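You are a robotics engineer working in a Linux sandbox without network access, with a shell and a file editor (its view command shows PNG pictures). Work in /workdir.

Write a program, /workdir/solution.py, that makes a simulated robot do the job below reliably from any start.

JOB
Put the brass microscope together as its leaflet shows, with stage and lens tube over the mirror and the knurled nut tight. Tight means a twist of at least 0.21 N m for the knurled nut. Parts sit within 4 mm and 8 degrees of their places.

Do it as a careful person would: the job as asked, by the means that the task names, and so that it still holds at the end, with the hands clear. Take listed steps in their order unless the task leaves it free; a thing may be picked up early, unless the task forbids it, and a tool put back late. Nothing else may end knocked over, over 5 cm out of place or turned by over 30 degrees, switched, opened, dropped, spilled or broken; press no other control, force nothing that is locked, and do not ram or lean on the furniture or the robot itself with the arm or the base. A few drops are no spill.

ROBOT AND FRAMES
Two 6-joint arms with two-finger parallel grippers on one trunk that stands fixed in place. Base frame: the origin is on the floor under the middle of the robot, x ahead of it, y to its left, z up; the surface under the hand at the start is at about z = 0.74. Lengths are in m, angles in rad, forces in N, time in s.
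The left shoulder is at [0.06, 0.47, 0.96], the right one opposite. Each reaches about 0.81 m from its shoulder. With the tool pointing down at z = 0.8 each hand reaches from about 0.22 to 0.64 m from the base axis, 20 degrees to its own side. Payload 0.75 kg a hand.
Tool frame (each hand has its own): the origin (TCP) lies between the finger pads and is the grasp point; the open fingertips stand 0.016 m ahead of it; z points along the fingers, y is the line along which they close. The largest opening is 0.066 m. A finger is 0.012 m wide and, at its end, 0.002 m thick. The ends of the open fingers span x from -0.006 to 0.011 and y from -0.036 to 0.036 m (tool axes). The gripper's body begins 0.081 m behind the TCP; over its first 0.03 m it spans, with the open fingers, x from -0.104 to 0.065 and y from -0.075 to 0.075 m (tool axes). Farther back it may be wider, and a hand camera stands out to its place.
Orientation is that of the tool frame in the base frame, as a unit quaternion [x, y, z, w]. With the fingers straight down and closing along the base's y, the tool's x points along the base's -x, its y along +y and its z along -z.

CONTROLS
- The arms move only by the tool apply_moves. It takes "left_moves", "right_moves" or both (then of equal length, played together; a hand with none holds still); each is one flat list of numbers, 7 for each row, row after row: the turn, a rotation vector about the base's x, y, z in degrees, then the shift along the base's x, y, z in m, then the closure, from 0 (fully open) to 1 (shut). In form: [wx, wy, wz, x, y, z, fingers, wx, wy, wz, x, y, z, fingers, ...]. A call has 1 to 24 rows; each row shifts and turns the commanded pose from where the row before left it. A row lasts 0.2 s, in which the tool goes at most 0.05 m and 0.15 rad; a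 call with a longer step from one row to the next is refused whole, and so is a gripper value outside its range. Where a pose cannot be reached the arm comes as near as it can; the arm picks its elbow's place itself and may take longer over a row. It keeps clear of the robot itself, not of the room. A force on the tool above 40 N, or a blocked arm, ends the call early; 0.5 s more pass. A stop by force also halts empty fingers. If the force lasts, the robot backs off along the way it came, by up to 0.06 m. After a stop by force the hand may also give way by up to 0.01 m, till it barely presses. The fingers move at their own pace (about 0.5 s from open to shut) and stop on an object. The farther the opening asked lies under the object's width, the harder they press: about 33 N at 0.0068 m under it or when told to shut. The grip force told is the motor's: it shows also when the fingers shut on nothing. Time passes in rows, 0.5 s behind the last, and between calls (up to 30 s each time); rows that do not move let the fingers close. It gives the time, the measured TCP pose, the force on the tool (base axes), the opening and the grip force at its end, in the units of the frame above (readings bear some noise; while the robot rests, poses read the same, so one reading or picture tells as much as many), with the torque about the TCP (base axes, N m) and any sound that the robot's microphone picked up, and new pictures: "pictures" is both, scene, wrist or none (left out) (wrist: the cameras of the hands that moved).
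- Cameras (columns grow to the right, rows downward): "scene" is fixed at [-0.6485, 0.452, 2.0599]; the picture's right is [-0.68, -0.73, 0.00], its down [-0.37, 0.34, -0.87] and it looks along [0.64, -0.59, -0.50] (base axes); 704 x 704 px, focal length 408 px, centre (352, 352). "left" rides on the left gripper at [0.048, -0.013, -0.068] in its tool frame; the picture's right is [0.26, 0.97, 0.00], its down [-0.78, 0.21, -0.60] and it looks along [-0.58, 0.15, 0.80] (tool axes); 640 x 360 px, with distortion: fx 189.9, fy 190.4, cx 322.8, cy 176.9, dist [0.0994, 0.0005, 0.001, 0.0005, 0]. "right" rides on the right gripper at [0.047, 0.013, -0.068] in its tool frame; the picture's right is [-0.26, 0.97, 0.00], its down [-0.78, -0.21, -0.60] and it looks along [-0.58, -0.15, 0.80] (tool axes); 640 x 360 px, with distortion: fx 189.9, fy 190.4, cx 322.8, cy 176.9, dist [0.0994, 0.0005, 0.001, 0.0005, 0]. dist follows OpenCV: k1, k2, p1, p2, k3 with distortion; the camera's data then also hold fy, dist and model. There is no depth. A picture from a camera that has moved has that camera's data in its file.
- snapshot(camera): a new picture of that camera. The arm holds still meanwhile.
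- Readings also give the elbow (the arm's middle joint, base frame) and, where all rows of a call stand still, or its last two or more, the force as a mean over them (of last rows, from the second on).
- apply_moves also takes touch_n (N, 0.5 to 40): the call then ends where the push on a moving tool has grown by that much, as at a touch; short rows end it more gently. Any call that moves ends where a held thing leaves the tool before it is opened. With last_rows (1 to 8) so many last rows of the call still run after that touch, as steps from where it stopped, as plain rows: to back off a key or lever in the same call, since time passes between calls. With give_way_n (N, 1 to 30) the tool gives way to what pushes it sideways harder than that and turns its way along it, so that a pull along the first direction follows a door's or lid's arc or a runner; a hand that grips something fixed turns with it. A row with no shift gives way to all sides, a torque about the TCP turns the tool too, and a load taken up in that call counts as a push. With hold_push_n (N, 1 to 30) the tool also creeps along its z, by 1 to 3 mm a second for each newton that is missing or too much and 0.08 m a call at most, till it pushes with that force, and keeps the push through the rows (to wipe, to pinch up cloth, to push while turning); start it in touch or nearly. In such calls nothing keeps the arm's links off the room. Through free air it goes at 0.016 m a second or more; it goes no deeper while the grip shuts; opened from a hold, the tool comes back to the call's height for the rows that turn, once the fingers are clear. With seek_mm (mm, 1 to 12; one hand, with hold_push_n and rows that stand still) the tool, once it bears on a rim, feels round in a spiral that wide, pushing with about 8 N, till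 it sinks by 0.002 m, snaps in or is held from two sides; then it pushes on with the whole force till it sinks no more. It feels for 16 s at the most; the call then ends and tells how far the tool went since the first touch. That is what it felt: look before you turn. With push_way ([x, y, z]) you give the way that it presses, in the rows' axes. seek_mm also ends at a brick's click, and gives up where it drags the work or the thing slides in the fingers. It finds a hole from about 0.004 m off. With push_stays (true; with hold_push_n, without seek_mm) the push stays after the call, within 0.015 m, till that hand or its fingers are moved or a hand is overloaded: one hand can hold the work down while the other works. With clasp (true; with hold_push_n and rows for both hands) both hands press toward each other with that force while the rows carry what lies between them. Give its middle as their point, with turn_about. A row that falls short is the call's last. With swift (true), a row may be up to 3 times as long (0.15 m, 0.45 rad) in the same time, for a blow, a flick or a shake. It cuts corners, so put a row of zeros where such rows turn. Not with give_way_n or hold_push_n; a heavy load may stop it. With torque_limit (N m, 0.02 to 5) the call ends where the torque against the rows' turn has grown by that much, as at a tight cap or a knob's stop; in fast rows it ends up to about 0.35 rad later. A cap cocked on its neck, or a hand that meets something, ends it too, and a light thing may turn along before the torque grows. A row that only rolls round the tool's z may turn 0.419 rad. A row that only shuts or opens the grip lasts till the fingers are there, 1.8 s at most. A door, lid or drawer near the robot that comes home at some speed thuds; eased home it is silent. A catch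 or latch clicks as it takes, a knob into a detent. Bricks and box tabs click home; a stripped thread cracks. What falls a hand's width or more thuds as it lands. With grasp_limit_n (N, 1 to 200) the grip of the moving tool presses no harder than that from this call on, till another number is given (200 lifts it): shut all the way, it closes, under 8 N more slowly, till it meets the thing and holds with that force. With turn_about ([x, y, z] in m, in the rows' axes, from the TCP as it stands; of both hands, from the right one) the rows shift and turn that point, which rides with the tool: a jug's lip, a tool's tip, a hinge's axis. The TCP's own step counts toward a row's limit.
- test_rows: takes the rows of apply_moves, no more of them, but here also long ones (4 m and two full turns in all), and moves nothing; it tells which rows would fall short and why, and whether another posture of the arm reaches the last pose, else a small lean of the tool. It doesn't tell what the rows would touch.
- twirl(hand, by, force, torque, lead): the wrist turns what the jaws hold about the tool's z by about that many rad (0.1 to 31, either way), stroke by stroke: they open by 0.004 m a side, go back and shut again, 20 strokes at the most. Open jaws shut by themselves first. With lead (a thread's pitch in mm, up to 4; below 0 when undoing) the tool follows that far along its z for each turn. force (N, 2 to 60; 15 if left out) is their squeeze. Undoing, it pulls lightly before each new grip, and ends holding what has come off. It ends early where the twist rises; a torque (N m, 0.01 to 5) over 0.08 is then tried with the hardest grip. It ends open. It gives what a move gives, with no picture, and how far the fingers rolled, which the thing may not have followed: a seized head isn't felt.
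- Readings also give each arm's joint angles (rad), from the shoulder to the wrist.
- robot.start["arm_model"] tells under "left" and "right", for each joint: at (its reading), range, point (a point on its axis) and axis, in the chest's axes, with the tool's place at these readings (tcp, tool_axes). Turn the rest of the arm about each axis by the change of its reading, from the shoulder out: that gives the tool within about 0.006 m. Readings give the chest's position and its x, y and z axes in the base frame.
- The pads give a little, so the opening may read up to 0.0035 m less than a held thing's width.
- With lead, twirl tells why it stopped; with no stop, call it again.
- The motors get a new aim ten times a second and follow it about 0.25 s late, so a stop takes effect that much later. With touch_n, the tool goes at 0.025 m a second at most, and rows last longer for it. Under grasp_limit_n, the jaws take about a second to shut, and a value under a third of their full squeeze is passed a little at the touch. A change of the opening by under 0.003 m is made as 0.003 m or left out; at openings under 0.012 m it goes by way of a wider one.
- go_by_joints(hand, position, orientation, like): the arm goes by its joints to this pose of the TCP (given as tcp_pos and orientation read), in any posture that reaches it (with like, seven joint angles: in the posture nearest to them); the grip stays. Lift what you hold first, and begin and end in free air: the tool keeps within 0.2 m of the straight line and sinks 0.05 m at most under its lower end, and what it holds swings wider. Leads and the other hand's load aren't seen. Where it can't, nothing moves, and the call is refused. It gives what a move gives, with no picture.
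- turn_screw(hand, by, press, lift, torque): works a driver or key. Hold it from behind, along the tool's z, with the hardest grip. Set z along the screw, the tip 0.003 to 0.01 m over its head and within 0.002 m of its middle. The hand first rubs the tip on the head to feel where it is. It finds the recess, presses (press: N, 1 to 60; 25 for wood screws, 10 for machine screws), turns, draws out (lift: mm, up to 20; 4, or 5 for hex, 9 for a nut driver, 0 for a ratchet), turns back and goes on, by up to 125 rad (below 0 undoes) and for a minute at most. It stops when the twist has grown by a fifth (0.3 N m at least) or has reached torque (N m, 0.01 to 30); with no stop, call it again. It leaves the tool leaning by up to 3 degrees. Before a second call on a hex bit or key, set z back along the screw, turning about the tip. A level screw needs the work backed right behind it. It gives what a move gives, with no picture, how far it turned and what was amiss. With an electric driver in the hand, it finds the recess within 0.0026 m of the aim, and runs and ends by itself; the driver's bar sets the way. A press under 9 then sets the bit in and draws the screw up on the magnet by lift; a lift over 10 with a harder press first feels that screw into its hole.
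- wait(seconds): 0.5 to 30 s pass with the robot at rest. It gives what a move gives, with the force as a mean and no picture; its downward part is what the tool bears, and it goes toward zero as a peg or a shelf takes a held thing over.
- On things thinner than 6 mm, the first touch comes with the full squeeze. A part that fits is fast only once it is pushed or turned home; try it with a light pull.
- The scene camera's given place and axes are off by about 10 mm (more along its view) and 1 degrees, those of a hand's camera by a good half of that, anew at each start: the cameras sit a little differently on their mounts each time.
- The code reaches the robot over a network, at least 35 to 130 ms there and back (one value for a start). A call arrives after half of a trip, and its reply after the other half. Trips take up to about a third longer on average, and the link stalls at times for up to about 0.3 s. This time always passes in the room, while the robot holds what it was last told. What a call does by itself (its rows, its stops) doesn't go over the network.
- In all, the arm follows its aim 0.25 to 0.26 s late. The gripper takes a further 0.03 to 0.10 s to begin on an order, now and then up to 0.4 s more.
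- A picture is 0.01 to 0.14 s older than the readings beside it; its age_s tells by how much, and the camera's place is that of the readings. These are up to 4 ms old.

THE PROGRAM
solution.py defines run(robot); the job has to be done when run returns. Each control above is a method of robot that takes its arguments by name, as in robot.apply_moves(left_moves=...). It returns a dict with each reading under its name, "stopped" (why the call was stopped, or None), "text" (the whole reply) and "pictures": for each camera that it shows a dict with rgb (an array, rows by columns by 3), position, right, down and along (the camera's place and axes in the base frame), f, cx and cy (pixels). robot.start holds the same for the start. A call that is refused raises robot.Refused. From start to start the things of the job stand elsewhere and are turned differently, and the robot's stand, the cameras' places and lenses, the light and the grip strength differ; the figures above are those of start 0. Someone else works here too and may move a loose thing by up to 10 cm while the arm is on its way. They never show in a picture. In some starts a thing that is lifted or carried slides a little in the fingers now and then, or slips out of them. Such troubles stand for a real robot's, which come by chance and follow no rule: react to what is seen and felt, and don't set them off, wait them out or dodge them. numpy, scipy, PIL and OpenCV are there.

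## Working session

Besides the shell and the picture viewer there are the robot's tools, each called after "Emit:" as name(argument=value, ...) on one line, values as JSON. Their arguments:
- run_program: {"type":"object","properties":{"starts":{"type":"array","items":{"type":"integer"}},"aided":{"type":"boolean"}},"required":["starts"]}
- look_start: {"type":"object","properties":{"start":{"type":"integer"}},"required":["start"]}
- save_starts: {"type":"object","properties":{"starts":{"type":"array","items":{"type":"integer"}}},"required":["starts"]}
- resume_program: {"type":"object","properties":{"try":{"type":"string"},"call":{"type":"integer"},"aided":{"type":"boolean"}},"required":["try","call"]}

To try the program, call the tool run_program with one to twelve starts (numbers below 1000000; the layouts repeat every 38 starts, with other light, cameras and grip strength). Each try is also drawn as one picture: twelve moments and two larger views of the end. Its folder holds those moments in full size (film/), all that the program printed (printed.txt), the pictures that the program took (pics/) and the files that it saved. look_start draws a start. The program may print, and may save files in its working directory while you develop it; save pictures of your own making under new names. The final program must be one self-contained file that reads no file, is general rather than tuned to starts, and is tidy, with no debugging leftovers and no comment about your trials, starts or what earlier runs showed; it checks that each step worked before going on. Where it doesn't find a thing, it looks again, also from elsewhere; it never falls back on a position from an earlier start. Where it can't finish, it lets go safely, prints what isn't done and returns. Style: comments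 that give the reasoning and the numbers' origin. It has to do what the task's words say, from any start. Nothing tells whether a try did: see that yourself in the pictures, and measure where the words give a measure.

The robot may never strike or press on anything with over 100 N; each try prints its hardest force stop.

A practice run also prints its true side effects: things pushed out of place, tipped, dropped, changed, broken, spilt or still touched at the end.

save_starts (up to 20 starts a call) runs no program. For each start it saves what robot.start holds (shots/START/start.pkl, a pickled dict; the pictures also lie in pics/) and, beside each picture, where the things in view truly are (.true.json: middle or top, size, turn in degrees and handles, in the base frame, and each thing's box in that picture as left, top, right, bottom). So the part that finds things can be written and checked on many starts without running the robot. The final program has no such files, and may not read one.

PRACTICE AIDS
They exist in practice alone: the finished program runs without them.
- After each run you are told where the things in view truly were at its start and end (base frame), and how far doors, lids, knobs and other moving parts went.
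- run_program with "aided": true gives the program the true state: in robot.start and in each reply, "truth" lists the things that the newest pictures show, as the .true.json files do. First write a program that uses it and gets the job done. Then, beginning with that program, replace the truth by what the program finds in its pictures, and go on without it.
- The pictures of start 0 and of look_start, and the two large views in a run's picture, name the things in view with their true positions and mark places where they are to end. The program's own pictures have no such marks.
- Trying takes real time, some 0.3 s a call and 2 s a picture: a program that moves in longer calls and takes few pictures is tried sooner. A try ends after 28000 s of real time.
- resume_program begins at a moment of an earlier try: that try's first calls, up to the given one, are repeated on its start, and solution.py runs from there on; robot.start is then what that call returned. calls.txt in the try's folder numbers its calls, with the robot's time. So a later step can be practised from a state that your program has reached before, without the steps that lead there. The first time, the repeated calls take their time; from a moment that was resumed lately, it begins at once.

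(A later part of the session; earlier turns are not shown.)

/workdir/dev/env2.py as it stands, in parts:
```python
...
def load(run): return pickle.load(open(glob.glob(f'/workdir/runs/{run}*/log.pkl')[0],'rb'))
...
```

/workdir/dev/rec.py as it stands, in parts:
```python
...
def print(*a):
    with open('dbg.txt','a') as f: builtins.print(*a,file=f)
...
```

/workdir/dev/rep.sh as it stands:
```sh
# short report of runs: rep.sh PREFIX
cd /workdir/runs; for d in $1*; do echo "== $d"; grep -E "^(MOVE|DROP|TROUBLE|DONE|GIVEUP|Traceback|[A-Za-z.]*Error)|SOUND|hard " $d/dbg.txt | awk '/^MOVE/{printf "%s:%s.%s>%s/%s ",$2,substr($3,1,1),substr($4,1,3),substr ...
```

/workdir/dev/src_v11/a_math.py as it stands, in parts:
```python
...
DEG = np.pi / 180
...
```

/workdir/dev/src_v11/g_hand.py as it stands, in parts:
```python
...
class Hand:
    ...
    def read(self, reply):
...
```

Emit:
run_program(starts=[43,82,123,162,202,241,280,326,365,404,443,482], aided=true)

```text
start 43: the program ran to its end; ended at 1124 s after 804 calls; force stops 0; side effects: none; picture: runs/039_start43/film.png
truly, at the start (base frame, m): swivel mirror middle [0.427, -0.241, 0.784], turned -71.0 degrees; microscope stage middle [0.341, 0.166, 0.749], turned 147.0 degrees; brass column middle [0.446, -0.162, 0.757], turned -60.0 degrees; microscope arm middle [0.502, 0.151, 0.752], turned 174.0 degrees; lens tube middle [0.343, 0.037, 0.795], turned -149.0 degrees; black eyepiece middle [0.589, -0.12, 0.756], turned 153.0 degrees; knurled nut middle [0.335, -0.356, 0.747], turned -118.0 degrees; green plug middle [0.269, -0.407, 0.747], turned 0.0 degrees; red plug middle [0.424, -0.397, 0.747], turned 0.0 degrees; yellow plug middle [0.319, -0.452, 0.747], turned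 0.0 degrees; blue plug middle [0.374, -0.457, 0.747], turned 0.0 degrees; optics block middle [0.483, -0.236, 0.757], turned -86.0 degrees; microscope foot middle [0.463, -0.015, 0.814], turned -90.0 degrees
truly, at the end (base frame, m): swivel mirror middle [0.352, -0.066, 0.77], turned -75.0 degrees; microscope stage middle [0.372, -0.061, 0.813], turned -76.0 degrees; brass column middle [0.41, -0.052, 0.839], turned -56.0 degrees; microscope arm middle [0.379, -0.059, 0.868], turned -76.0 degrees; lens tube middle [0.352, -0.066, 0.879], turned -140.0 degrees; black eyepiece middle [0.352, -0.066, 0.931], turned -178.0 degrees; knurled nut middle [0.41, -0.052, 0.881], turned 105.0 degrees; green plug middle [0.269, -0.407, 0.747], turned 0.0 degrees; yellow plug middle [0.319, -0.452, 0.747], turned 0.0 degrees; blue plug middle [0.374, -0.457, 0.747], turned 0.0 degrees; red plug middle [0.424, -0.397, 0.747], turned 0.0 degrees; optics block middle [0.482, -0.237, 0.757], turned -86.0 degrees; telegraph set middle [0.572, -0.665, 0.813], turned -90.0 degrees
DONE 803

start 82: the program ran to its end; ended at 1223 s after 907 calls; force stops 0; side effects: none; picture: runs/039_start82/film.png
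truly, at the start (base frame, m): swivel mirror middle [0.469, -0.118, 0.784], turned -78.0 degrees; microscope stage middle [0.336, 0.283, 0.749], turned -130.0 degrees; brass column middle [0.58, 0.101, 0.757], turned -20.0 degrees; microscope arm middle [0.537, 0.223, 0.752], turned -44.0 degrees; lens tube middle [0.352, 0.129, 0.795], turned -62.0 degrees; black eyepiece middle [0.456, 0.178, 0.756], turned 142.0 degrees; knurled nut middle [0.273, 0.132, 0.747], turned -52.0 degrees; microscope foot middle [0.463, 0.085, 0.814], turned -90.0 degrees; optics block middle [0.525, -0.121, 0.757], turned -93.0 degrees; green plug middle [0.269, -0.307, 0.747], turned 0.0 degrees; red plug middle [0.424, -0.297, 0.747], turned 0.0 degrees; yellow plug middle [0.319, -0.352, 0.747], turned 0.0 degrees; blue plug middle [0.374, -0.357, 0.747], turned 0.0 degrees; microscope leaflet middle [0.795, 0.148, 0.873], turned -92.0 degrees
truly, at the end (base frame, m): swivel mirror middle [0.34, 0.043, 0.77], turned -78.0 degrees; microscope stage middle [0.359, 0.047, 0.813], turned -77.0 degrees; brass column middle [0.398, 0.056, 0.839], turned -55.0 degrees; microscope arm middle [0.367, 0.049, 0.868], turned -77.0 degrees; lens tube middle [0.34, 0.043, 0.879], turned -62.0 degrees; black eyepiece middle [0.34, 0.043, 0.931], turned 135.0 degrees; knurled nut middle [0.398, 0.056, 0.881], turned -135.0 degrees; yellow plug middle [0.319, -0.352, 0.747], turned 0.0 degrees; blue plug middle [0.374, -0.357, 0.747], turned 0.0 degrees; green plug middle [0.269, -0.307, 0.747], turned 0.0 degrees; red plug middle [0.424, -0.297, 0.747], turned 0.0 degrees; telegraph set middle [0.572, -0.565, 0.813], turned -90.0 degrees
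DONE 901

start 123: the program ran to its end; ended at 1195 s after 817 calls; force stops 0; side effects: none; picture: runs/039_start123/film.png
truly, at the start (base frame, m): swivel mirror middle [0.341, 0.02, 0.784], turned -101.0 degrees; microscope stage middle [0.47, 0.344, 0.749], turned -142.0 degrees; brass column middle [0.346, 0.242, 0.757], turned -155.0 degrees; microscope arm middle [0.639, 0.229, 0.752], turned -106.0 degrees; lens tube middle [0.537, 0.014, 0.795], turned 31.0 degrees; black eyepiece middle [0.478, 0.223, 0.756], turned 7.0 degrees; knurled nut middle [0.324, -0.152, 0.747], turned 75.0 degrees; optics block middle [0.392, -0.005, 0.757], turned -116.0 degrees; green plug middle [0.319, -0.257, 0.747], turned 0.0 degrees; microscope foot middle [0.513, 0.135, 0.814], turned -90.0 degrees; yellow plug middle [0.369, -0.302, 0.747], turned 0.0 degrees; red plug middle [0.474, -0.247, 0.747], turned 0.0 degrees; blue plug middle [0.424, -0.307, 0.747], turned 0.0 degrees
truly, at the end (base frame, m): swivel mirror middle [0.441, 0.138, 0.77], turned -91.0 degrees; microscope stage middle [0.461, 0.138, 0.813], turned -89.0 degrees; brass column middle [0.501, 0.138, 0.839], turned 84.0 degrees; microscope arm middle [0.469, 0.138, 0.868], turned -90.0 degrees; lens tube middle [0.441, 0.138, 0.879], turned 0.0 degrees; black eyepiece middle [0.441, 0.138, 0.931], turned -141.0 degrees; knurled nut middle [0.501, 0.138, 0.881], turned 62.0 degrees; yellow plug middle [0.369, -0.302, 0.747], turned 0.0 degrees; green plug middle [0.319, -0.257, 0.747], turned 0.0 degrees; blue plug middle [0.424, -0.307, 0.747], turned 0.0 degrees; red plug middle [0.474, -0.247, 0.747], turned 0.0 degrees; telegraph set middle [0.622, -0.515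, 0.813], turned -90.0 degrees
DONE 816

start 162: the program ran to its end; ended at 1408 s after 981 calls; force stops 0; side effects: none; picture: runs/039_start162/film.png
truly, at the start (base frame, m): swivel mirror middle [0.484, -0.122, 0.784], turned -78.0 degrees; microscope stage middle [0.42, 0.207, 0.749], turned -1.0 degrees; brass column middle [0.448, 0.022, 0.757], turned -86.0 degrees; microscope arm middle [0.549, 0.187, 0.752], turned 15.0 degrees; lens tube middle [0.641, -0.237, 0.795], turned -117.0 degrees; black eyepiece middle [0.367, 0.116, 0.756], turned -119.0 degrees; knurled nut middle [0.45, -0.054, 0.747], turned 171.0 degrees; microscope foot middle [0.563, 0.035, 0.814], turned -90.0 degrees; green plug middle [0.369, -0.357, 0.747], turned 0.0 degrees; optics block middle [0.54, -0.125, 0.757], turned -93.0 degrees; yellow plug middle [0.419, -0.402, 0.747], turned 0.0 degrees; red plug middle [0.524, -0.347, 0.747], turned 0.0 degrees; blue plug middle [0.474, -0.407, 0.747], turned 0.0 degrees
truly, at the end (base frame, m): swivel mirror middle [0.486, 0.205, 0.77], turned -76.0 degrees; microscope stage middle [0.506, 0.211, 0.813], turned -75.0 degrees; brass column middle [0.544, 0.22, 0.839], turned -50.0 degrees; microscope arm middle [0.513, 0.212, 0.868], turned -75.0 degrees; lens tube middle [0.486, 0.205, 0.879], turned -62.0 degrees; black eyepiece middle [0.486, 0.205, 0.931], turned -104.0 degrees; knurled nut middle [0.544, 0.221, 0.881], turned -179.0 degrees; green plug middle [0.369, -0.357, 0.747], turned 0.0 degrees; yellow plug middle [0.419, -0.402, 0.747], turned 0.0 degrees; blue plug middle [0.474, -0.407, 0.747], turned 0.0 degrees; red plug middle [0.524, -0.347, 0.747], turned 0.0 degrees;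 microscope foot middle [0.503, 0.21, 0.814], turned -75.0 degrees
DONE 980

start 202: the program ran to its end; ended at 1181 s after 868 calls; force stops 0; side effects: none; picture: runs/039_start202/film.png
truly, at the start (base frame, m): swivel mirror middle [0.459, -0.01, 0.784], turned -65.0 degrees; microscope stage middle [0.309, 0.345, 0.749], turned 22.0 degrees; brass column middle [0.606, 0.198, 0.757], turned -100.0 degrees; microscope arm middle [0.555, 0.292, 0.752], turned 60.0 degrees; lens tube middle [0.362, 0.1, 0.795], turned 8.0 degrees; black eyepiece middle [0.428, 0.093, 0.756], turned -135.0 degrees; knurled nut middle [0.334, -0.091, 0.747], turned 69.0 degrees; microscope foot middle [0.463, 0.185, 0.814], turned -90.0 degrees; red plug middle [0.424, -0.197, 0.747], turned 0.0 degrees; optics block middle [0.514, 0.0, 0.757], turned -80.0 degrees; green plug middle [0.269, -0.207, 0.747], turned 0.0 degrees; yellow plug middle [0.319, -0.252, 0.747], turned 0.0 degrees; blue plug middle [0.374, -0.257, 0.747], turned 0.0 degrees
truly, at the end (base frame, m): swivel mirror middle [0.445, 0.185, 0.77], turned -91.0 degrees; microscope stage middle [0.465, 0.185, 0.813], turned -90.0 degrees; brass column middle [0.505, 0.185, 0.839], turned -112.0 degrees; microscope arm middle [0.473, 0.185, 0.868], turned -91.0 degrees; lens tube middle [0.445, 0.185, 0.879], turned 29.0 degrees; black eyepiece middle [0.445, 0.185, 0.931], turned -68.0 degrees; knurled nut middle [0.505, 0.185, 0.881], turned 84.0 degrees; yellow plug middle [0.319, -0.252, 0.747], turned 0.0 degrees; blue plug middle [0.374, -0.257, 0.747], turned 0.0 degrees; green plug middle [0.269, -0.207, 0.747], turned 0.0 degrees; telegraph set middle [0.572, -0.465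, 0.813], turned -90.0 degrees; red plug middle [0.424, -0.197, 0.747], turned 0.0 degrees; microscope foot middle [0.463, 0.185, 0.814], turned -90.0 degrees
DONE 867

start 241: the program ran to its end; ended at 1263 s after 918 calls; force stops 0; side effects: none; picture: runs/039_start241/film.png
truly, at the start (base frame, m): swivel mirror middle [0.344, -0.17, 0.784], turned -67.0 degrees; microscope stage middle [0.316, 0.138, 0.749], turned 88.0 degrees; brass column middle [0.359, -0.072, 0.757], turned 80.0 degrees; microscope arm middle [0.593, 0.017, 0.752], turned -109.0 degrees; lens tube middle [0.6, -0.103, 0.795], turned 121.0 degrees; black eyepiece middle [0.305, -0.248, 0.756], turned 153.0 degrees; knurled nut middle [0.295, 0.01, 0.747], turned -128.0 degrees; optics block middle [0.399, -0.161, 0.757], turned -82.0 degrees; red plug middle [0.424, -0.397, 0.747], turned 0.0 degrees; green plug middle [0.269, -0.407, 0.747], turned 0.0 degrees; yellow plug middle [0.319, -0.452, 0.747], turned 0.0 degrees; blue plug middle [0.374, -0.457, 0.747], turned 0.0 degrees; microscope foot middle [0.462, -0.015, 0.814], turned -90.0 degrees
truly, at the end (base frame, m): swivel mirror middle [0.381, 0.038, 0.77], turned -54.0 degrees; microscope stage middle [0.398, 0.049, 0.813], turned -59.0 degrees; brass column middle [0.433, 0.069, 0.839], turned 68.0 degrees; microscope arm middle [0.405, 0.053, 0.868], turned -59.0 degrees; lens tube middle [0.381, 0.038, 0.879], turned 164.0 degrees; black eyepiece middle [0.382, 0.038, 0.931], turned 99.0 degrees; knurled nut middle [0.432, 0.07, 0.881], turned -157.0 degrees; green plug middle [0.269, -0.407, 0.747], turned 0.0 degrees; yellow plug middle [0.319, -0.452, 0.747], turned 0.0 degrees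; blue plug middle [0.374, -0.457, 0.747], turned 0.0 degrees; red plug middle [0.424, -0.397, 0.747], turned 0.0 degrees; optics block middle [0.399, -0.161, 0.757], turned -82.0 degrees; telegraph set middle [0.572, -0.665, 0.813], turned -90.0 degrees
DONE 918

start 280: the program ran to its end; ended at 1182 s after 814 calls; force stops 0; side effects: none; picture: runs/039_start280/film.png
truly, at the start (base frame, m): swivel mirror middle [0.423, -0.065, 0.784], turned -78.0 degrees; microscope stage middle [0.471, 0.23, 0.749], turned 166.0 degrees; brass column middle [0.361, 0.256, 0.757], turned -79.0 degrees; microscope arm middle [0.613, 0.305, 0.752], turned -153.0 degrees; lens tube middle [0.578, -0.078, 0.795], turned -69.0 degrees; black eyepiece middle [0.332, -0.157, 0.756], turned 2.0 degrees; knurled nut middle [0.524, -0.206, 0.747], turned -166.0 degrees; optics block middle [0.479, -0.068, 0.757], turned -93.0 degrees; microscope foot middle [0.513, 0.085, 0.814], turned -90.0 degrees; green plug middle [0.319, -0.307, 0.747], turned 0.0 degrees; red plug middle [0.474, -0.297, 0.747], turned 0.0 degrees; yellow plug middle [0.369, -0.352, 0.747], turned 0.0 degrees; blue plug middle [0.424, -0.357, 0.747], turned 0.0 degrees
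truly, at the end (base frame, m): swivel mirror middle [0.337, 0.045, 0.77], turned -90.0 degrees; microscope stage middle [0.357, 0.046, 0.813], turned -89.0 degrees; brass column middle [0.396, 0.046, 0.839], turned -113.0 degrees; microscope arm middle [0.365, 0.045, 0.868], turned -89.0 degrees; lens tube middle [0.337, 0.045, 0.879], turned -41.0 degrees; black eyepiece middle [0.337, 0.045, 0.931], turned 74.0 degrees; knurled nut middle [0.396, 0.046, 0.881], turned -177.0 degrees; yellow plug middle [0.369, -0.352, 0.747], turned 0.0 degrees; green plug middle [0.319, -0.307, 0.747], turned 0.0 degrees; blue plug middle [0.424, -0.357, 0.747], turned 0.0 degrees; red plug middle [0.474, -0.297, 0.747], turned 0.0 degrees; telegraph set middle [0.622, -0.565, 0.813], turned -90.0 degrees
DONE 814

start 326: the program ran to its end; ended at 1107 s after 793 calls; force stops 0; side effects: none; picture: runs/039_start326/film.png
truly, at the start (base frame, m): swivel mirror middle [0.509, -0.1, 0.784], turned -66.0 degrees; microscope stage middle [0.434, 0.305, 0.749], turned -159.0 degrees; brass column middle [0.423, -0.058, 0.757], turned -68.0 degrees; microscope arm middle [0.384, 0.193, 0.752], turned 111.0 degrees; lens tube middle [0.282, -0.038, 0.795], turned -89.0 degrees; black eyepiece middle [0.379, -0.181, 0.756], turned 75.0 degrees; knurled nut middle [0.565, -0.003, 0.747], turned -157.0 degrees; microscope foot middle [0.463, 0.085, 0.814], turned -90.0 degrees; green plug middle [0.269, -0.307, 0.747], turned 0.0 degrees; red plug middle [0.424, -0.297, 0.747], turned 0.0 degrees; optics block middle [0.564, -0.092, 0.757], turned -81.0 degrees; yellow plug middle [0.319, -0.352, 0.747], turned 0.0 degrees; blue plug middle [0.374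, -0.357, 0.747], turned 0.0 degrees
truly, at the end (base frame, m): swivel mirror middle [0.356, 0.053, 0.77], turned -75.0 degrees; microscope stage middle [0.375, 0.058, 0.813], turned -75.0 degrees; brass column middle [0.413, 0.068, 0.839], turned -84.0 degrees; microscope arm middle [0.383, 0.06, 0.868], turned -75.0 degrees; lens tube middle [0.356, 0.052, 0.879], turned -78.0 degrees; black eyepiece middle [0.356, 0.053, 0.931], turned 48.0 degrees; knurled nut middle [0.414, 0.068, 0.881], turned 142.0 degrees; yellow plug middle [0.319, -0.352, 0.747], turned 0.0 degrees; blue plug middle [0.374, -0.357, 0.747], turned 0.0 degrees; green plug middle [0.269, -0.307, 0.747], turned 0.0 degrees; telegraph set middle [0.572, -0.565, 0.813], turned -90.0 degrees
DONE 792

start 365: the program ran to its end; ended at 1166 s after 794 calls; force stops 0; side effects: none; picture: runs/039_start365/film.png
truly, at the start (base frame, m): swivel mirror middle [0.424, -0.079, 0.784], turned -79.0 degrees; microscope stage middle [0.372, 0.157, 0.749], turned -108.0 degrees; brass column middle [0.32, 0.03, 0.757], turned 110.0 degrees; microscope arm middle [0.529, 0.214, 0.752], turned 38.0 degrees; lens tube middle [0.592, -0.211, 0.795], turned 24.0 degrees; black eyepiece middle [0.524, 0.113, 0.756], turned 180.0 degrees; knurled nut middle [0.3, -0.168, 0.747], turned -42.0 degrees; red plug middle [0.424, -0.347, 0.747], turned 0.0 degrees; blue plug middle [0.374, -0.407, 0.747], turned 0.0 degrees; microscope foot middle [0.463, 0.035, 0.814], turned -90.0 degrees; yellow plug middle [0.319, -0.402, 0.747], turned 0.0 degrees; green plug middle [0.269, -0.357, 0.747], turned 0.0 degrees; optics block middle [0.48, -0.083, 0.757], turned -94.0 degrees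; telegraph set middle [0.572, -0.615, 0.813], turned -90.0 degrees
truly, at the end (base frame, m): swivel mirror middle [0.373, 0.042, 0.77], turned -72.0 degrees; microscope stage middle [0.392, 0.048, 0.813], turned -72.0 degrees; brass column middle [0.43, 0.06, 0.839], turned 13.0 degrees; microscope arm middle [0.4, 0.051, 0.868], turned -72.0 degrees; lens tube middle [0.373, 0.042, 0.879], turned 57.0 degrees; black eyepiece middle [0.374, 0.042, 0.931], turned 177.0 degrees; knurled nut middle [0.43, 0.061, 0.881], turned 5.0 degrees; yellow plug middle [0.319, -0.402, 0.747], turned 0.0 degrees; green plug middle [0.269, -0.357, 0.747], turned 0.0 degrees; blue plug middle [0.374, -0.407, 0.747], turned 0.0 degrees; red plug middle [0.424, -0.347, 0.747], turned 0.0 degrees; telegraph set middle [0.572, -0.615, 0.813], turned -90.0 degrees
DONE 793

start 404: the program ran to its end; ended at 1104 s after 787 calls; force stops 0; side effects: none; picture: runs/039_start404/film.png
truly, at the start (base frame, m): swivel mirror middle [0.425, -0.081, 0.784], turned -90.0 degrees; microscope stage middle [0.414, 0.204, 0.749], turned -111.0 degrees; brass column middle [0.31, 0.201, 0.757], turned 127.0 degrees; microscope arm middle [0.533, 0.22, 0.752], turned 40.0 degrees; lens tube middle [0.348, -0.017, 0.795], turned 52.0 degrees; black eyepiece middle [0.372, -0.275, 0.756], turned -97.0 degrees; knurled nut middle [0.358, -0.205, 0.747], turned 98.0 degrees; microscope foot middle [0.513, 0.035, 0.814], turned -90.0 degrees; optics block middle [0.479, -0.095, 0.757], turned -105.0 degrees; green plug middle [0.319, -0.357, 0.747], turned 0.0 degrees
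truly, at the end (base frame, m): swivel mirror middle [0.339, 0.077, 0.77], turned -91.0 degrees; microscope stage middle [0.359, 0.077, 0.813], turned -89.0 degrees; brass column middle [0.398, 0.077, 0.839], turned 126.0 degrees; microscope arm middle [0.367, 0.077, 0.868], turned -89.0 degrees; lens tube middle [0.339, 0.076, 0.879], turned 52.0 degrees; black eyepiece middle [0.339, 0.076, 0.931], turned -4.0 degrees; knurled nut middle [0.398, 0.077, 0.881], turned 166.0 degrees; green plug middle [0.319, -0.357, 0.747], turned 0.0 degrees; yellow plug middle [0.369, -0.402, 0.747], turned 0.0 degrees; blue plug middle [0.424, -0.407, 0.747], turned 0.0 degrees; red plug middle [0.474, -0.347, 0.747], turned 0.0 degrees; telegraph set middle [0.622, -0.615, 0.813], turned -90.0 degrees
DONE 786

start 443: the program ran to its end; ended at 1448 s after 968 calls; force stops 0; side effects: none; picture: runs/039_start443/film.png
truly, at the start (base frame, m): swivel mirror middle [0.401, -0.247, 0.784], turned -38.0 degrees; microscope stage middle [0.386, 0.191, 0.749], turned -29.0 degrees; brass column middle [0.336, -0.106, 0.757], turned 85.0 degrees; microscope arm middle [0.537, 0.165, 0.752], turned -178.0 degrees; lens tube middle [0.605, -0.105, 0.795], turned -119.0 degrees; black eyepiece middle [0.287, 0.049, 0.756], turned -180.0 degrees; knurled nut middle [0.355, 0.049, 0.747], turned 92.0 degrees; optics block middle [0.446, -0.213, 0.757], turned -53.0 degrees; red plug middle [0.424, -0.397, 0.747], turned 0.0 degrees; green plug middle [0.269, -0.407, 0.747], turned 0.0 degrees; yellow plug middle [0.319, -0.452, 0.747], turned 0.0 degrees; blue plug middle [0.374, -0.457, 0.747], turned 0.0 degrees; microscope foot middle [0.462,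 -0.015, 0.814], turned -90.0 degrees
truly, at the end (base frame, m): swivel mirror middle [0.388, -0.091, 0.77], turned -78.0 degrees; microscope stage middle [0.408, -0.088, 0.813], turned -79.0 degrees; brass column middle [0.447, -0.08, 0.839], turned 123.0 degrees; microscope arm middle [0.416, -0.086, 0.868], turned -80.0 degrees; lens tube middle [0.388, -0.091, 0.879], turned -85.0 degrees; black eyepiece middle [0.388, -0.091, 0.931], turned 162.0 degrees; knurled nut middle [0.447, -0.08, 0.881], turned 66.0 degrees; green plug middle [0.269, -0.407, 0.747], turned 0.0 degrees; yellow plug middle [0.319, -0.452, 0.747], turned 0.0 degrees; blue plug middle [0.374, -0.457, 0.747], turned 0.0 degrees; red plug middle [0.424, -0.397, 0.747], turned 0.0 degrees; optics block middle [0.445, -0.214, 0.757], turned -53.0 degrees; telegraph set middle [0.572, -0.665, 0.813], turned -90.0 degrees
DONE 967

start 482: the program ran to its end; ended at 1279 s after 920 calls; force stops 0; side effects: none; picture: runs/039_start482/film.png
truly, at the start (base frame, m): swivel mirror middle [0.505, -0.064, 0.784], turned -97.0 degrees; microscope stage middle [0.463, 0.314, 0.749], turned -96.0 degrees; brass column middle [0.307, -0.159, 0.757], turned -1.0 degrees; microscope arm middle [0.65, 0.291, 0.752], turned -41.0 degrees; lens tube middle [0.638, 0.066, 0.795], turned -122.0 degrees; black eyepiece middle [0.384, -0.06, 0.756], turned -118.0 degrees; knurled nut middle [0.37, 0.133, 0.747], turned 102.0 degrees; microscope foot middle [0.513, 0.135, 0.814], turned -90.0 degrees; green plug middle [0.319, -0.257, 0.747], turned 0.0 degrees; optics block middle [0.557, -0.085, 0.757], turned -112.0 degrees; yellow plug middle [0.369, -0.302, 0.747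], turned 0.0 degrees; red plug middle [0.474, -0.247, 0.747], turned 0.0 degrees; blue plug middle [0.424, -0.307, 0.747], turned 0.0 degrees
truly, at the end (base frame, m): swivel mirror middle [0.425, 0.141, 0.77], turned -87.0 degrees; microscope stage middle [0.445, 0.142, 0.813], turned -87.0 degrees; brass column middle [0.485, 0.144, 0.839], turned -35.0 degrees; microscope arm middle [0.453, 0.142, 0.868], turned -88.0 degrees; lens tube middle [0.425, 0.141, 0.879], turned -48.0 degrees; black eyepiece middle [0.425, 0.141, 0.931], turned -107.0 degrees; knurled nut middle [0.485, 0.144, 0.881], turned 62.0 degrees; yellow plug middle [0.369, -0.302, 0.747], turned 0.0 degrees; green plug middle [0.319, -0.257, 0.747], turned 0.0 degrees; blue plug middle [0.424, -0.307, 0.747], turned 0.0 degrees; red plug middle [0.474, -0.247, 0.747], turned 0.0 degrees; telegraph set middle [0.622, -0.515, 0.813], turned -90.0 degrees; microscope foot middle [0.442, 0.142, 0.814], turned -87.0 degrees
DONE 920
```

```bash
cd /workdir; sh dev/rep.sh 039; grep -h "mirror turn" runs/039*/dbg.txt; for d in runs/039*; do echo $d; grep "stroke" $d/dbg.txt | tail -1 | cut -c1-130; done; cat runs/039_start43/printed.txt; ls runs/039_start43
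```

```text
== 039_start123
42:l.foo>t/20 78:l.mir>s/15 120:l.sta>s/5 185:l.col>s/5 
  TROUBLE 188 the column isn't where it was [column [0.296, 0.308, 0.757] -157 t0]
202:l.col>s/10 255:l.arm>t/15 294:l.arm>s/5 346:l.nut>s/30 664:l.tub>s/30 720:l.eye>s/5 772:l.eye>s/0 
  DONE 816 cpu 80.773395811
== 039_start162
42:l.arm>t/5 77:l.sta>t/5 111:l.foo>t/50 158:r.mir>b/0 190:l.mir>s/45 239:l.sta>s/0 296:l.col>s/15 349:l.arm>s/0 431:l.nut>s/25 825:r.tub>t/20 863:l.tub>s/5 913:l.eye>s/0 
  DONE 980 cpu 95.55449433400001
== 039_start202
41:r.mir>b/20 68:l.mir>s/20 112:l.sta>s/5 
  TROUBLE 129 the stage slipped out of the fingers [stage [0.306, 0.349, 0.749] 19 t0]
148:l.sta>s/5 212:l.col>s/10 268:l.arm>s/0 318:l.nut>s/25 751:l.tub>s/0 802:l.eye>s/5 
  DONE 867 cpu 73.985635586
== 039_start241
45:l.foo>t/40 85:l.foo>t/5 117:r.mir>s/15 
  TROUBLE 150 the mirror has tipped between the pads
156:r.mir>s/21 185:l.sta>s/5 244:l.col>s/20 299:l.arm>t/25 334:l.arm>s/5 381:l.nut>s/5 798:r.tub>s/30 848:r.eye>s/25 
  DONE 918 cpu 81.00545255799999
== 039_start280
43:l.foo>t/30 91:r.mir>s/15 141:l.sta>s/0 202:l.col>s/0 
  TROUBLE 205 the column isn't where it was [column [0.398, 0.347, 0.757] -79 t0]
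219:l.col>s/0 272:l.arm>s/15 316:r.nut>s/20 690:r.tub>s/25 742:r.eye>s/20 
  DONE 814 cpu 73.103092597
== 039_start326
43:l.foo>t/20 84:r.mir>s/20 132:l.sta>s/0 189:r.col>s/30 256:l.arm>s/0 309:l.nut>s/40 670:l.tub>s/0 723:r.eye>s/25 
  DONE 792 cpu 70.054910433
== 039_start365
43:l.foo>t/25 85:r.mir>s/20 140:l.sta>s/20 199:l.col>s/20 253:l.arm>s/5 302:r.nut>s/25 674:r.tub>s/25 727:l.eye>s/15 
  DONE 793 cpu 68.216643429
== 039_start404
43:l.foo>t/40 92:r.mir>s/15 137:l.sta>s/5 210:l.col>s/0 261:l.arm>s/0 313:r.nut>s/25 664:l.tub>s/5 716:r.eye>s/25 
  DONE 786 cpu 65.50230760599999
== 039_start43
43:r.foo>t/35 81:r.mir>s/15 122:l.sta>t/5 161:r.sta>s/10 220:r.col>s/5 275:l.arm>t/25 312:r.arm>s/5 362:r.nut>s/5 692:r.tub>s/10 740:r.eye>s/25 
  DONE 803 cpu 80.557498611
== 039_start443
43:r.foo>t/35 82:r.foo>t/5 117:r.mir>s/15 192:l.sta>t/0 
  TROUBLE 195 the stage isn't where it was [stage [0.306, 0.202, 0.749] -31 t0]
209:l.sta>t/0 246:r.sta>s/25 315:r.col>s/15 370:l.arm>t/20 406:r.arm>s/5 
  TROUBLE 426 the arm slipped out of the fingers [arm [0.29, -0.051, 0.752] 162 t0]
447:r.arm>s/5 510:r.nut>s/20 848:r.tub>s/30 902:r.eye>s/10 
  DONE 967 cpu 94.170906985
== 039_start482
41:l.foo>t/25 85:r.mir>s/40 130:l.mir>s/15 162:l.sta>s/0 231:l.col>s/30 285:l.arm>t/20 321:l.arm>s/5 
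  TROUBLE 343 the arm slipped out of the fingers [arm [0.536, 0.275, 0.752] -119 t0]
361:l.arm>s/5 417:l.nut>s/25 799:l.tub>s/40 855:l.eye>s/25 
  DONE 920 cpu 88.521527367
== 039_start82
42:l.foo>t/20 78:l.foo>t/10 113:r.mir>s/15 168:l.sta>s/0 230:l.col>s/25 284:l.arm>s/5 337:l.nut>s/5 735:l.tub>s/0 785:l.eye>s/0 
  DONE 901 cpu 72.021181286
   mirror turn 816 -0.9843758458593815 [mirror [0.441, 0.138, 0.77] -91 t0] [foot [0.458, 0.138, 0.814] -89 t0]
   mirror turn 980 -0.5420535373334969 [mirror [0.486, 0.205, 0.77] -76 t0] [foot [0.503, 0.21, 0.814] -75 t0]
   mirror turn 867 -1.0624877980734915 [mirror [0.445, 0.185, 0.77] -91 t0] [foot [0.463, 0.185, 0.814] -90 t0]
   mirror turn 918 3.8049910226529073 [mirror [0.381, 0.038, 0.77] -54 t0] [foot [0.396, 0.048, 0.814] -59 t0]
   mirror turn 814 -0.09112871459012852 [mirror [0.337, 0.045, 0.77] -90 t0] [foot [0.354, 0.045, 0.814] -89 t0]
   mirror turn 792 -2.1819033851304632 [mirror [0.356, 0.053, 0.77] -75 t0] [foot [0.373, 0.057, 0.814] -75 t0]
   mirror turn 793 -0.4633967094744092 [mirror [0.373, 0.042, 0.77] -72 t0] [foot [0.39, 0.048, 0.814] -72 t0]
   mirror turn 786 -1.486329758134071 [mirror [0.339, 0.077, 0.77] -91 t0] [foot [0.356, 0.077, 0.814] -89 t0]
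   mirror turn 803 1.2525834837572027 [mirror [0.352, -0.066, 0.77] -75 t0] [foot [0.369, -0.062, 0.814] -76 t0]
   mirror turn 967 0.7078678817104659 [mirror [0.388, -0.091, 0.77] -78 t0] [foot [0.405, -0.088, 0.814] -79 t0]
   mirror turn 920 -0.05762798248471772 [mirror [0.425, 0.141, 0.77] -87 t0] [foot [0.442, 0.142, 0.814] -87 t0]
   mirror turn 901 -2.013191510837278 [mirror [0.34, 0.043, 0.77] -78 t0] [foot [0.356, 0.047, 0.814] -77 t0]
runs/039_start123
      stroke 654 turned 11 [0.33 0.16 0.33 0.39] gap 28.3>28.3 drift [0.06 0.15 0.  ] [nut [0.501, 0.138, 0.881] 62 t0] [foot [0.4
runs/039_start162
      stroke 815 turned 23 [0.16 0.12 0.16 0.2  0.25 0.27 0.28 0.29 0.33 0.38] gap 28.2>28.3 drift [-0.36  0.26 -0.09] [nut [0.544
runs/039_start202
      stroke 741 turned 83 [0.31 0.24 0.24 0.25 0.19 0.15 0.12 0.09 0.09 0.04 0.33 0.32] gap 29.1>28.6 drift [ 0.76  1.17 -2.  ] [
runs/039_start241
      stroke 788 turned 9 [0.29 0.32 0.38] gap 28.3>28.3 drift [-0.56 -0.68  0.16] [nut [0.432, 0.07, 0.881] -157 t0] [foot [0.396
runs/039_start280
      stroke 680 turned 19 [0.14 0.13 0.19 0.2  0.26 0.27 0.34 0.33] gap 28.2>28.2 drift [-0.08  0.36  0.07] [nut [0.396, 0.046, 0
runs/039_start326
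      stroke 660 turned 35 [0.08 0.09 0.1  0.17 0.24 0.25 0.25 0.28 0.32 0.39] gap 28.4>28.4 drift [-0.06  0.3   0.06] [nut [0.414
runs/039_start365
      stroke 664 turned 22 [0.1  0.2  0.25 0.25 0.28 0.29 0.35 0.39] gap 28.2>28.2 drift [ 0.35  0.14 -0.01] [nut [0.432, 0.059, 0
runs/039_start404
      stroke 654 turned 9 [0.28 0.32 0.34] gap 28.1>28.1 drift [-0.13  0.05  0.09] [nut [0.398, 0.077, 0.881] 166 t0] [foot [0.356
runs/039_start43
      stroke 682 turned 24 [0.13 0.11 0.17 0.14 0.2  0.18 0.22 0.28 0.27 0.35 0.31] gap 28.1>28.1 drift [-0.01 -0.56 -0.02] [nut [
runs/039_start443
      stroke 838 turned 25 [0.16 0.1  0.14 0.14 0.19 0.24 0.23 0.33 0.31 0.33 0.39] gap 28.4>28.4 drift [-0.17  0.36 -0.01] [nut [
runs/039_start482
      stroke 789 turned 14 [0.11 0.28 0.34 0.31] gap 28.9>28.9 drift [-0.76 -2.08 -0.14] [nut [0.485, 0.144, 0.881] 62 t0] [foot [
runs/039_start82
      stroke 725 turned 15 [-0.01  0.22  0.33  0.32] gap 29.1>28.5 drift [-0.49 -0.52 -0.71] [nut [0.398, 0.056, 0.881] -135 t0] [
DONE 803
calls.txt
dbg.txt
film
film.png
fits.pkl
log.pkl
pics
printed.txt
solution.py
states.pkl
```

```bash
cd /workdir; for s in 202 82 482 123; do echo == $s; grep "stroke\|round nut" runs/039_start$s/dbg.txt | tail -6 | cut -c1-240; done; python3 - <<'EOF'
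import pickle
L=pickle.load(open('/workdir/runs/039_start202/log.pkl','rb'))
t=[x for x in L[741][2]['truth'] if 'nut' in x['name']] if 'truth' in L[741][2] else None
print(t)
for e in L[::-1]:
    t=[x for x in e[2].get('truth',[]) if 'nut' in x['name']]
    if t: print(t); break
print(L[741][2]['text'])
EOF
```

```text
== 202
   round nut 597 [ 0.11 -0.34  0.51] left 1.1 friction 0.06 [nut [0.505, 0.185, 0.882] -15 t0] [foot [0.463, 0.185, 0.814] -90 t0]
      stroke 643 turned 240 [0.04 0.03 0.03 0.03 0.01 0.08 0.11 0.07 0.13 0.11 0.09 0.12] gap 28.6>28.3 drift [ 0.78  1.65 -0.67] [nut [0.505, 0.185, 0.881] 105 t0] [foot [0.462, 0.185, 0.814] -90 t0]
   round nut 659 [0.54 0.18 1.14] left 0.1 friction 0.06 [nut [0.505, 0.185, 0.881] 105 t0] [foot [0.462, 0.185, 0.814] -90 t0]
      stroke 689 turned 63 [0.07 0.12 0.18 0.24 0.32 0.3  0.29 0.27 0.22 0.25 0.07 0.05] gap 28.3>28.6 drift [-4.81 -1.47 -0.78] [nut [0.505, 0.185, 0.881] 87 t0] [foot [0.463, 0.185, 0.814] -90 t0]
   round nut 710 [-0.06 -0.01  1.39] left -0.0 friction 0.06 [nut [0.505, 0.185, 0.881] 87 t0] [foot [0.463, 0.185, 0.814] -90 t0]
      stroke 741 turned 83 [0.31 0.24 0.24 0.25 0.19 0.15 0.12 0.09 0.09 0.04 0.33 0.32] gap 29.1>28.6 drift [ 0.76  1.17 -2.  ] [nut [0.505, 0.185, 0.881] 84 t0] [foot [0.463, 0.185, 0.814] -90 t0]
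== 82
   round nut 629 [-0.1  -0.09  0.78] left 1.6 friction 0.09 [nut [0.392, 0.055, 0.881] -92 t0] [foot [0.352, 0.04, 0.814] -70 t0]
      stroke 667 turned 99 [0.19 0.25 0.18 0.1  0.08 0.15 0.19 0.2  0.23 0.22 0.25 0.11] gap 28.5>27.6 drift [-1.25  5.12 -0.88] [nut [0.398, 0.056, 0.882] -133 t0] [foot [0.356, 0.046, 0.815] -77 t0]
   round nut 686 [ 0.7  -0.86 -0.53] left 1.1 friction 0.08 [nut [0.398, 0.056, 0.881] -133 t0] [foot [0.356, 0.047, 0.814] -77 t0]
      stroke 703 turned 44 [0.33 0.26 0.21 0.23 0.19 0.2  0.18 0.1  0.1  0.   0.27 0.27] gap 29.1>28.5 drift [ 3.36  3.82 -0.68] [nut [0.398, 0.056, 0.881] -135 t0] [foot [0.356, 0.047, 0.814] -77 t0]
   round nut 719 [ 0.23  0.95 -1.06] left 1.2 friction 0.08 [nut [0.398, 0.056, 0.881] -135 t0] [foot [0.356, 0.047, 0.814] -77 t0]
      stroke 725 turned 15 [-0.01  0.22  0.33  0.32] gap 29.1>28.5 drift [-0.49 -0.52 -0.71] [nut [0.398, 0.056, 0.881] -135 t0] [foot [0.356, 0.047, 0.814] -77 t0]
== 482
   round nut 682 [-0.2   0.08  0.88] left 1.0 friction 0.06 [nut [0.485, 0.144, 0.882] -47 t0] [foot [0.442, 0.142, 0.814] -87 t0]
      stroke 726 turned 239 [0.08 0.07 0.05 0.07 0.02 0.01 0.07 0.06 0.07 0.12 0.11 0.17] gap 28.5>28.5 drift [ 0.56  0.91 -0.54] [nut [0.485, 0.144, 0.881] 73 t0] [foot [0.442, 0.142, 0.814] -87 t0]
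   round nut 743 [0.04 0.14 0.82] left -0.2 friction 0.08 [nut [0.485, 0.144, 0.881] 73 t0] [foot [0.442, 0.142, 0.814] -87 t0]
      stroke 766 turned 53 [ 0.11  0.09 -0.12  0.21  0.25  0.27  0.27  0.23  0.23  0.23  0.1   0.05] gap 28.5>28.5 drift [-4.73 -2.13 -2.72] [nut [0.485, 0.144, 0.881] 63 t0] [foot [0.442, 0.142, 0.814] -87 t0]
   round nut 783 [-0.02  0.04 -0.04] left -0.4 friction 0.07 [nut [0.485, 0.144, 0.881] 63 t0] [foot [0.442, 0.142, 0.814] -87 t0]
      stroke 789 turned 14 [0.11 0.28 0.34 0.31] gap 28.9>28.9 drift [-0.76 -2.08 -0.14] [nut [0.485, 0.144, 0.881] 62 t0] [foot [0.442, 0.142, 0.814] -87 t0]
== 123
   round nut 598 [-0.53  0.46 -1.41] left 2.6 friction 0.06 [nut [0.501, 0.138, 0.883] -170 t0] [foot [0.458, 0.138, 0.814] -89 t0]
      stroke 606 turned 240 [ 0.02 -0.    0.02  0.03  0.02  0.02] gap 28.3>28.3 drift [-0.27  0.68 -1.6 ] [nut [0.501, 0.138, 0.882] -49 t0] [foot [0.458, 0.138, 0.814] -89 t0]
   round nut 622 [-0.12  0.61 -1.39] left 1.7 friction 0.04 [nut [0.501, 0.138, 0.882] -50 t0] [foot [0.458, 0.138, 0.814] -89 t0]
      stroke 630 turned 240 [0.03 0.03 0.04 0.03 0.11 0.25] gap 28.3>28.3 drift [-0.4   0.08 -1.28] [nut [0.501, 0.138, 0.881] 71 t0] [foot [0.458, 0.138, 0.814] -89 t0]
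   round nut 648 [ 0.05  0.94 -0.67] left 0.7 friction 0.06 [nut [0.501, 0.138, 0.881] 71 t0] [foot [0.458, 0.138, 0.814] -89 t0]
      stroke 654 turned 11 [0.33 0.16 0.33 0.39] gap 28.3>28.3 drift [0.06 0.15 0.  ] [nut [0.501, 0.138, 0.881] 62 t0] [foot [0.458, 0.138, 0.814] -89 t0]
[{'name': 'knurled nut', 'centre': [0.505, 0.185, 0.881], 'size': [0.03, 0.03, 0.015], 'yaw': 84.0, 'tilt': 0, 'foot_top_z': [0.874, 0.889]}]
[{'name': 'knurled nut', 'centre': [0.505, 0.185, 0.881], 'size': [0.03, 0.03, 0.015], 'yaw': 84.0, 'tilt': 0, 'foot_top_z': [0.874, 0.889]}]
time: 988.0
left_tcp_pos: [0.508, 0.1884, 0.8955]
left_orientation: [-0.048, 0.999, -0.014, -0.02]
left_ft_force: [2.6, -1.6, 6.4]
left_ft_torque: [0.23, 0.08, 0.12]
left_finger_gap: 0.0286
left_gripper_force: 23.2
left_joint angles: [0.545, 0.696, 0.0, 1.065, 0.047, 1.398, 0.632]
left_elbow: [0.2641, 0.347, 1.1519]
right_tcp_pos: [0.2793, -0.4409, 1.0345]
right_orientation: [0.031, 0.999, 0.01, 0.019]
right_ft_force: [1.1, 0.4, 0.1]
right_ft_torque: [0.0, -0.01, 0.01]
right_finger_gap: 0.0543
right_gripper_force: 0.0
right_joint angles: [0.119, -0.482, 0.0, 2.117, 0.016, 1.466, 0.178]
right_elbow: [-0.026, -0.4798, 1.2529]
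left joints allow a turn about the tool's z of: [3.665, -2.443]
chest position: [-0.0002, 0.0001, 0.9599]
chest axes: [[1.0, 0.0, 0.0001], [0.0, 1.0, 0.0], [-0.0001, 0.0, 1.0]]
```

```bash
cd /workdir; cat dev/strokes.py; cat > dev/tight.py <<'EOF'
exec(open('/workdir/dev/env2.py').read())
import re,glob
for d in sorted(glob.glob('/workdir/runs/'+sys.argv[1]+'*')):
    L=pickle.load(open(d+'/log.pkl','rb'))
    txt=open(d+'/dbg.txt').read()
    fr=[(int(a),float(b)) for a,b in re.findall(r'round nut (\d+) .*?friction ([\d.-]+)',txt)]
    rows=[]; T={}
    for i,(name,kw,r,tag) in enumerate(L):
        T.update({t['name']:t for t in r.get('truth',[])})
        if tag=='tighten' and 'torque_limit' in kw:
            h='left' if 'left_moves' in kw else 'right'
            if r[h+'_finger_gap']>0.033: continue
            q=Rotation.from_quat(r[h+'_orientation']).as_matrix()
            f=[b for a,b in fr if a<=i+1][-1]
            rows.append((i,T['knurled nut']['yaw']-T['microscope foot']['yaw'],-q[:,2]@r[h+'_ft_torque']-f))
    a=np.array(rows); ang=-np.unwrap(a[:,1]*DEG)/DEG; left=ang[-1]-ang
    print(d.split('/')[-1],' '.join('%d:%.2f'%(l,np.max(a[(left>=l-2.5)&(left<l+2.5),2]) if l==0 else np.mean(a[(left>=l-2.5)&(left<l+2.5),2])) for l in (90,70,50,40,35,30,25,20,15,10,5,0) if ((left>=l-2.5)&(left<l+2.5)).any()))
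EOF
export OMP_NUM_THREADS=1 OPENBLAS_NUM_THREADS=1; python3 dev/tight.py 039; python3 dev/tight.py 038
```

```text
exec(open('/workdir/dev/env2.py').read())
for run in sys.argv[1:]:
    L=load(run); print(run); T={}
    for h in SIDES:
        prev=None
        for i,e,rows,q in commands(L,h):
            r=e[2]; M=measured(r,h); T0=dict(T); T.update({t['name']:t for t in r.get('truth',[])})
            if prev is not None and e[3]=='tighten' and rows and abs(q[5]-prev[1][5])>0.8 and norm(M[:3,3]-prev[0][:3,3])<0.05:
                n0,n1,f0,f1=T0[TN['nut']],T[TN['nut']],T0[TN['foot']],T[TN['foot']]; roll=(q[5]-prev[1][5])*ARMS[h].signs[5]
                print(' ',i,h[0],'roll %4.0f'%(roll/DEG),'slip %4.0f'%(wrap((n1['yaw']-n0['yaw'])*DEG+roll*(roll>0))/DEG),'drift',(M-prev[0])[:3,3]*1000,'lead',(ARMS[h].tool(rows[-1])-M)[:3,3]*1000,'gap %.1f>%.1f'%(prev[2]*1000,r[h+'_finger_gap']*1000),'foot',np.round(np.subtract(f1['centre'],f0['centre'])[:2]*1000),f1['yaw']-f0['yaw'],f1['tilt'])
            prev=(M,q,r[h+'_finger_gap'])
039_start123 90:0.03 50:0.11 10:0.25 5:0.24 0:0.39
039_start162 90:0.03 70:0.03 50:0.06 35:0.07 30:0.08 25:0.10 20:0.07 15:0.13 10:0.20 5:0.28 0:0.37
039_start202 90:0.03 70:0.04 50:0.01 40:0.10 30:0.07 25:0.12 20:0.10 15:0.17 10:0.25 5:0.20 0:0.33
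039_start241 10:0.24 5:-0.05 0:0.38
039_start280 90:0.06 70:0.04 50:0.02 40:0.05 35:0.10 30:0.08 25:0.06 20:0.14 10:0.15 5:0.24 0:0.34
039_start326 90:0.05 70:0.06 50:0.04 40:0.08 35:0.07 30:0.08 20:0.09 15:0.10 10:0.21 5:0.26 0:0.39
039_start365 20:0.11 15:0.10 10:0.22 5:0.27 0:0.39
039_start404 90:0.05 70:0.03 40:0.08 35:0.06 30:0.06 25:0.05 20:0.11 15:0.11 10:0.21 5:0.28 0:0.34
039_start43 25:0.08 20:0.12 15:0.16 10:0.20 5:0.27 0:0.35
039_start443 25:0.08 20:0.16 15:0.13 10:0.19 5:0.29 0:0.39
039_start482 90:0.04 70:0.08 50:0.02 40:0.07 30:0.06 25:0.07 20:0.12 15:0.11 10:0.17 5:0.26 0:0.34
039_start82 35:0.05 30:0.04 25:0.06 20:0.11 15:0.18 10:0.20 5:0.20 0:0.34
038_start1 90:-0.00 70:0.08 50:0.02 40:0.03 35:0.06 30:0.05 20:0.09 15:0.13 10:0.14 5:0.23 0:0.35
038_start16 35:0.05 30:0.07 20:0.11 15:0.12 10:0.17 5:0.23 0:0.33
038_start2 90:0.04 50:-0.01 40:0.03 35:0.03 30:0.04 20:0.11 15:0.13 10:0.19 5:0.26 0:0.36
038_start3 15:0.12 10:0.18 5:0.25 0:0.34
038_start35 20:0.12 15:0.14 10:0.17 5:0.23 0:0.37
038_start4 90:0.06 50:0.03 40:0.06 35:0.06 30:0.15 25:0.13 20:0.10 15:0.19 10:0.22 5:0.27 0:0.40
```

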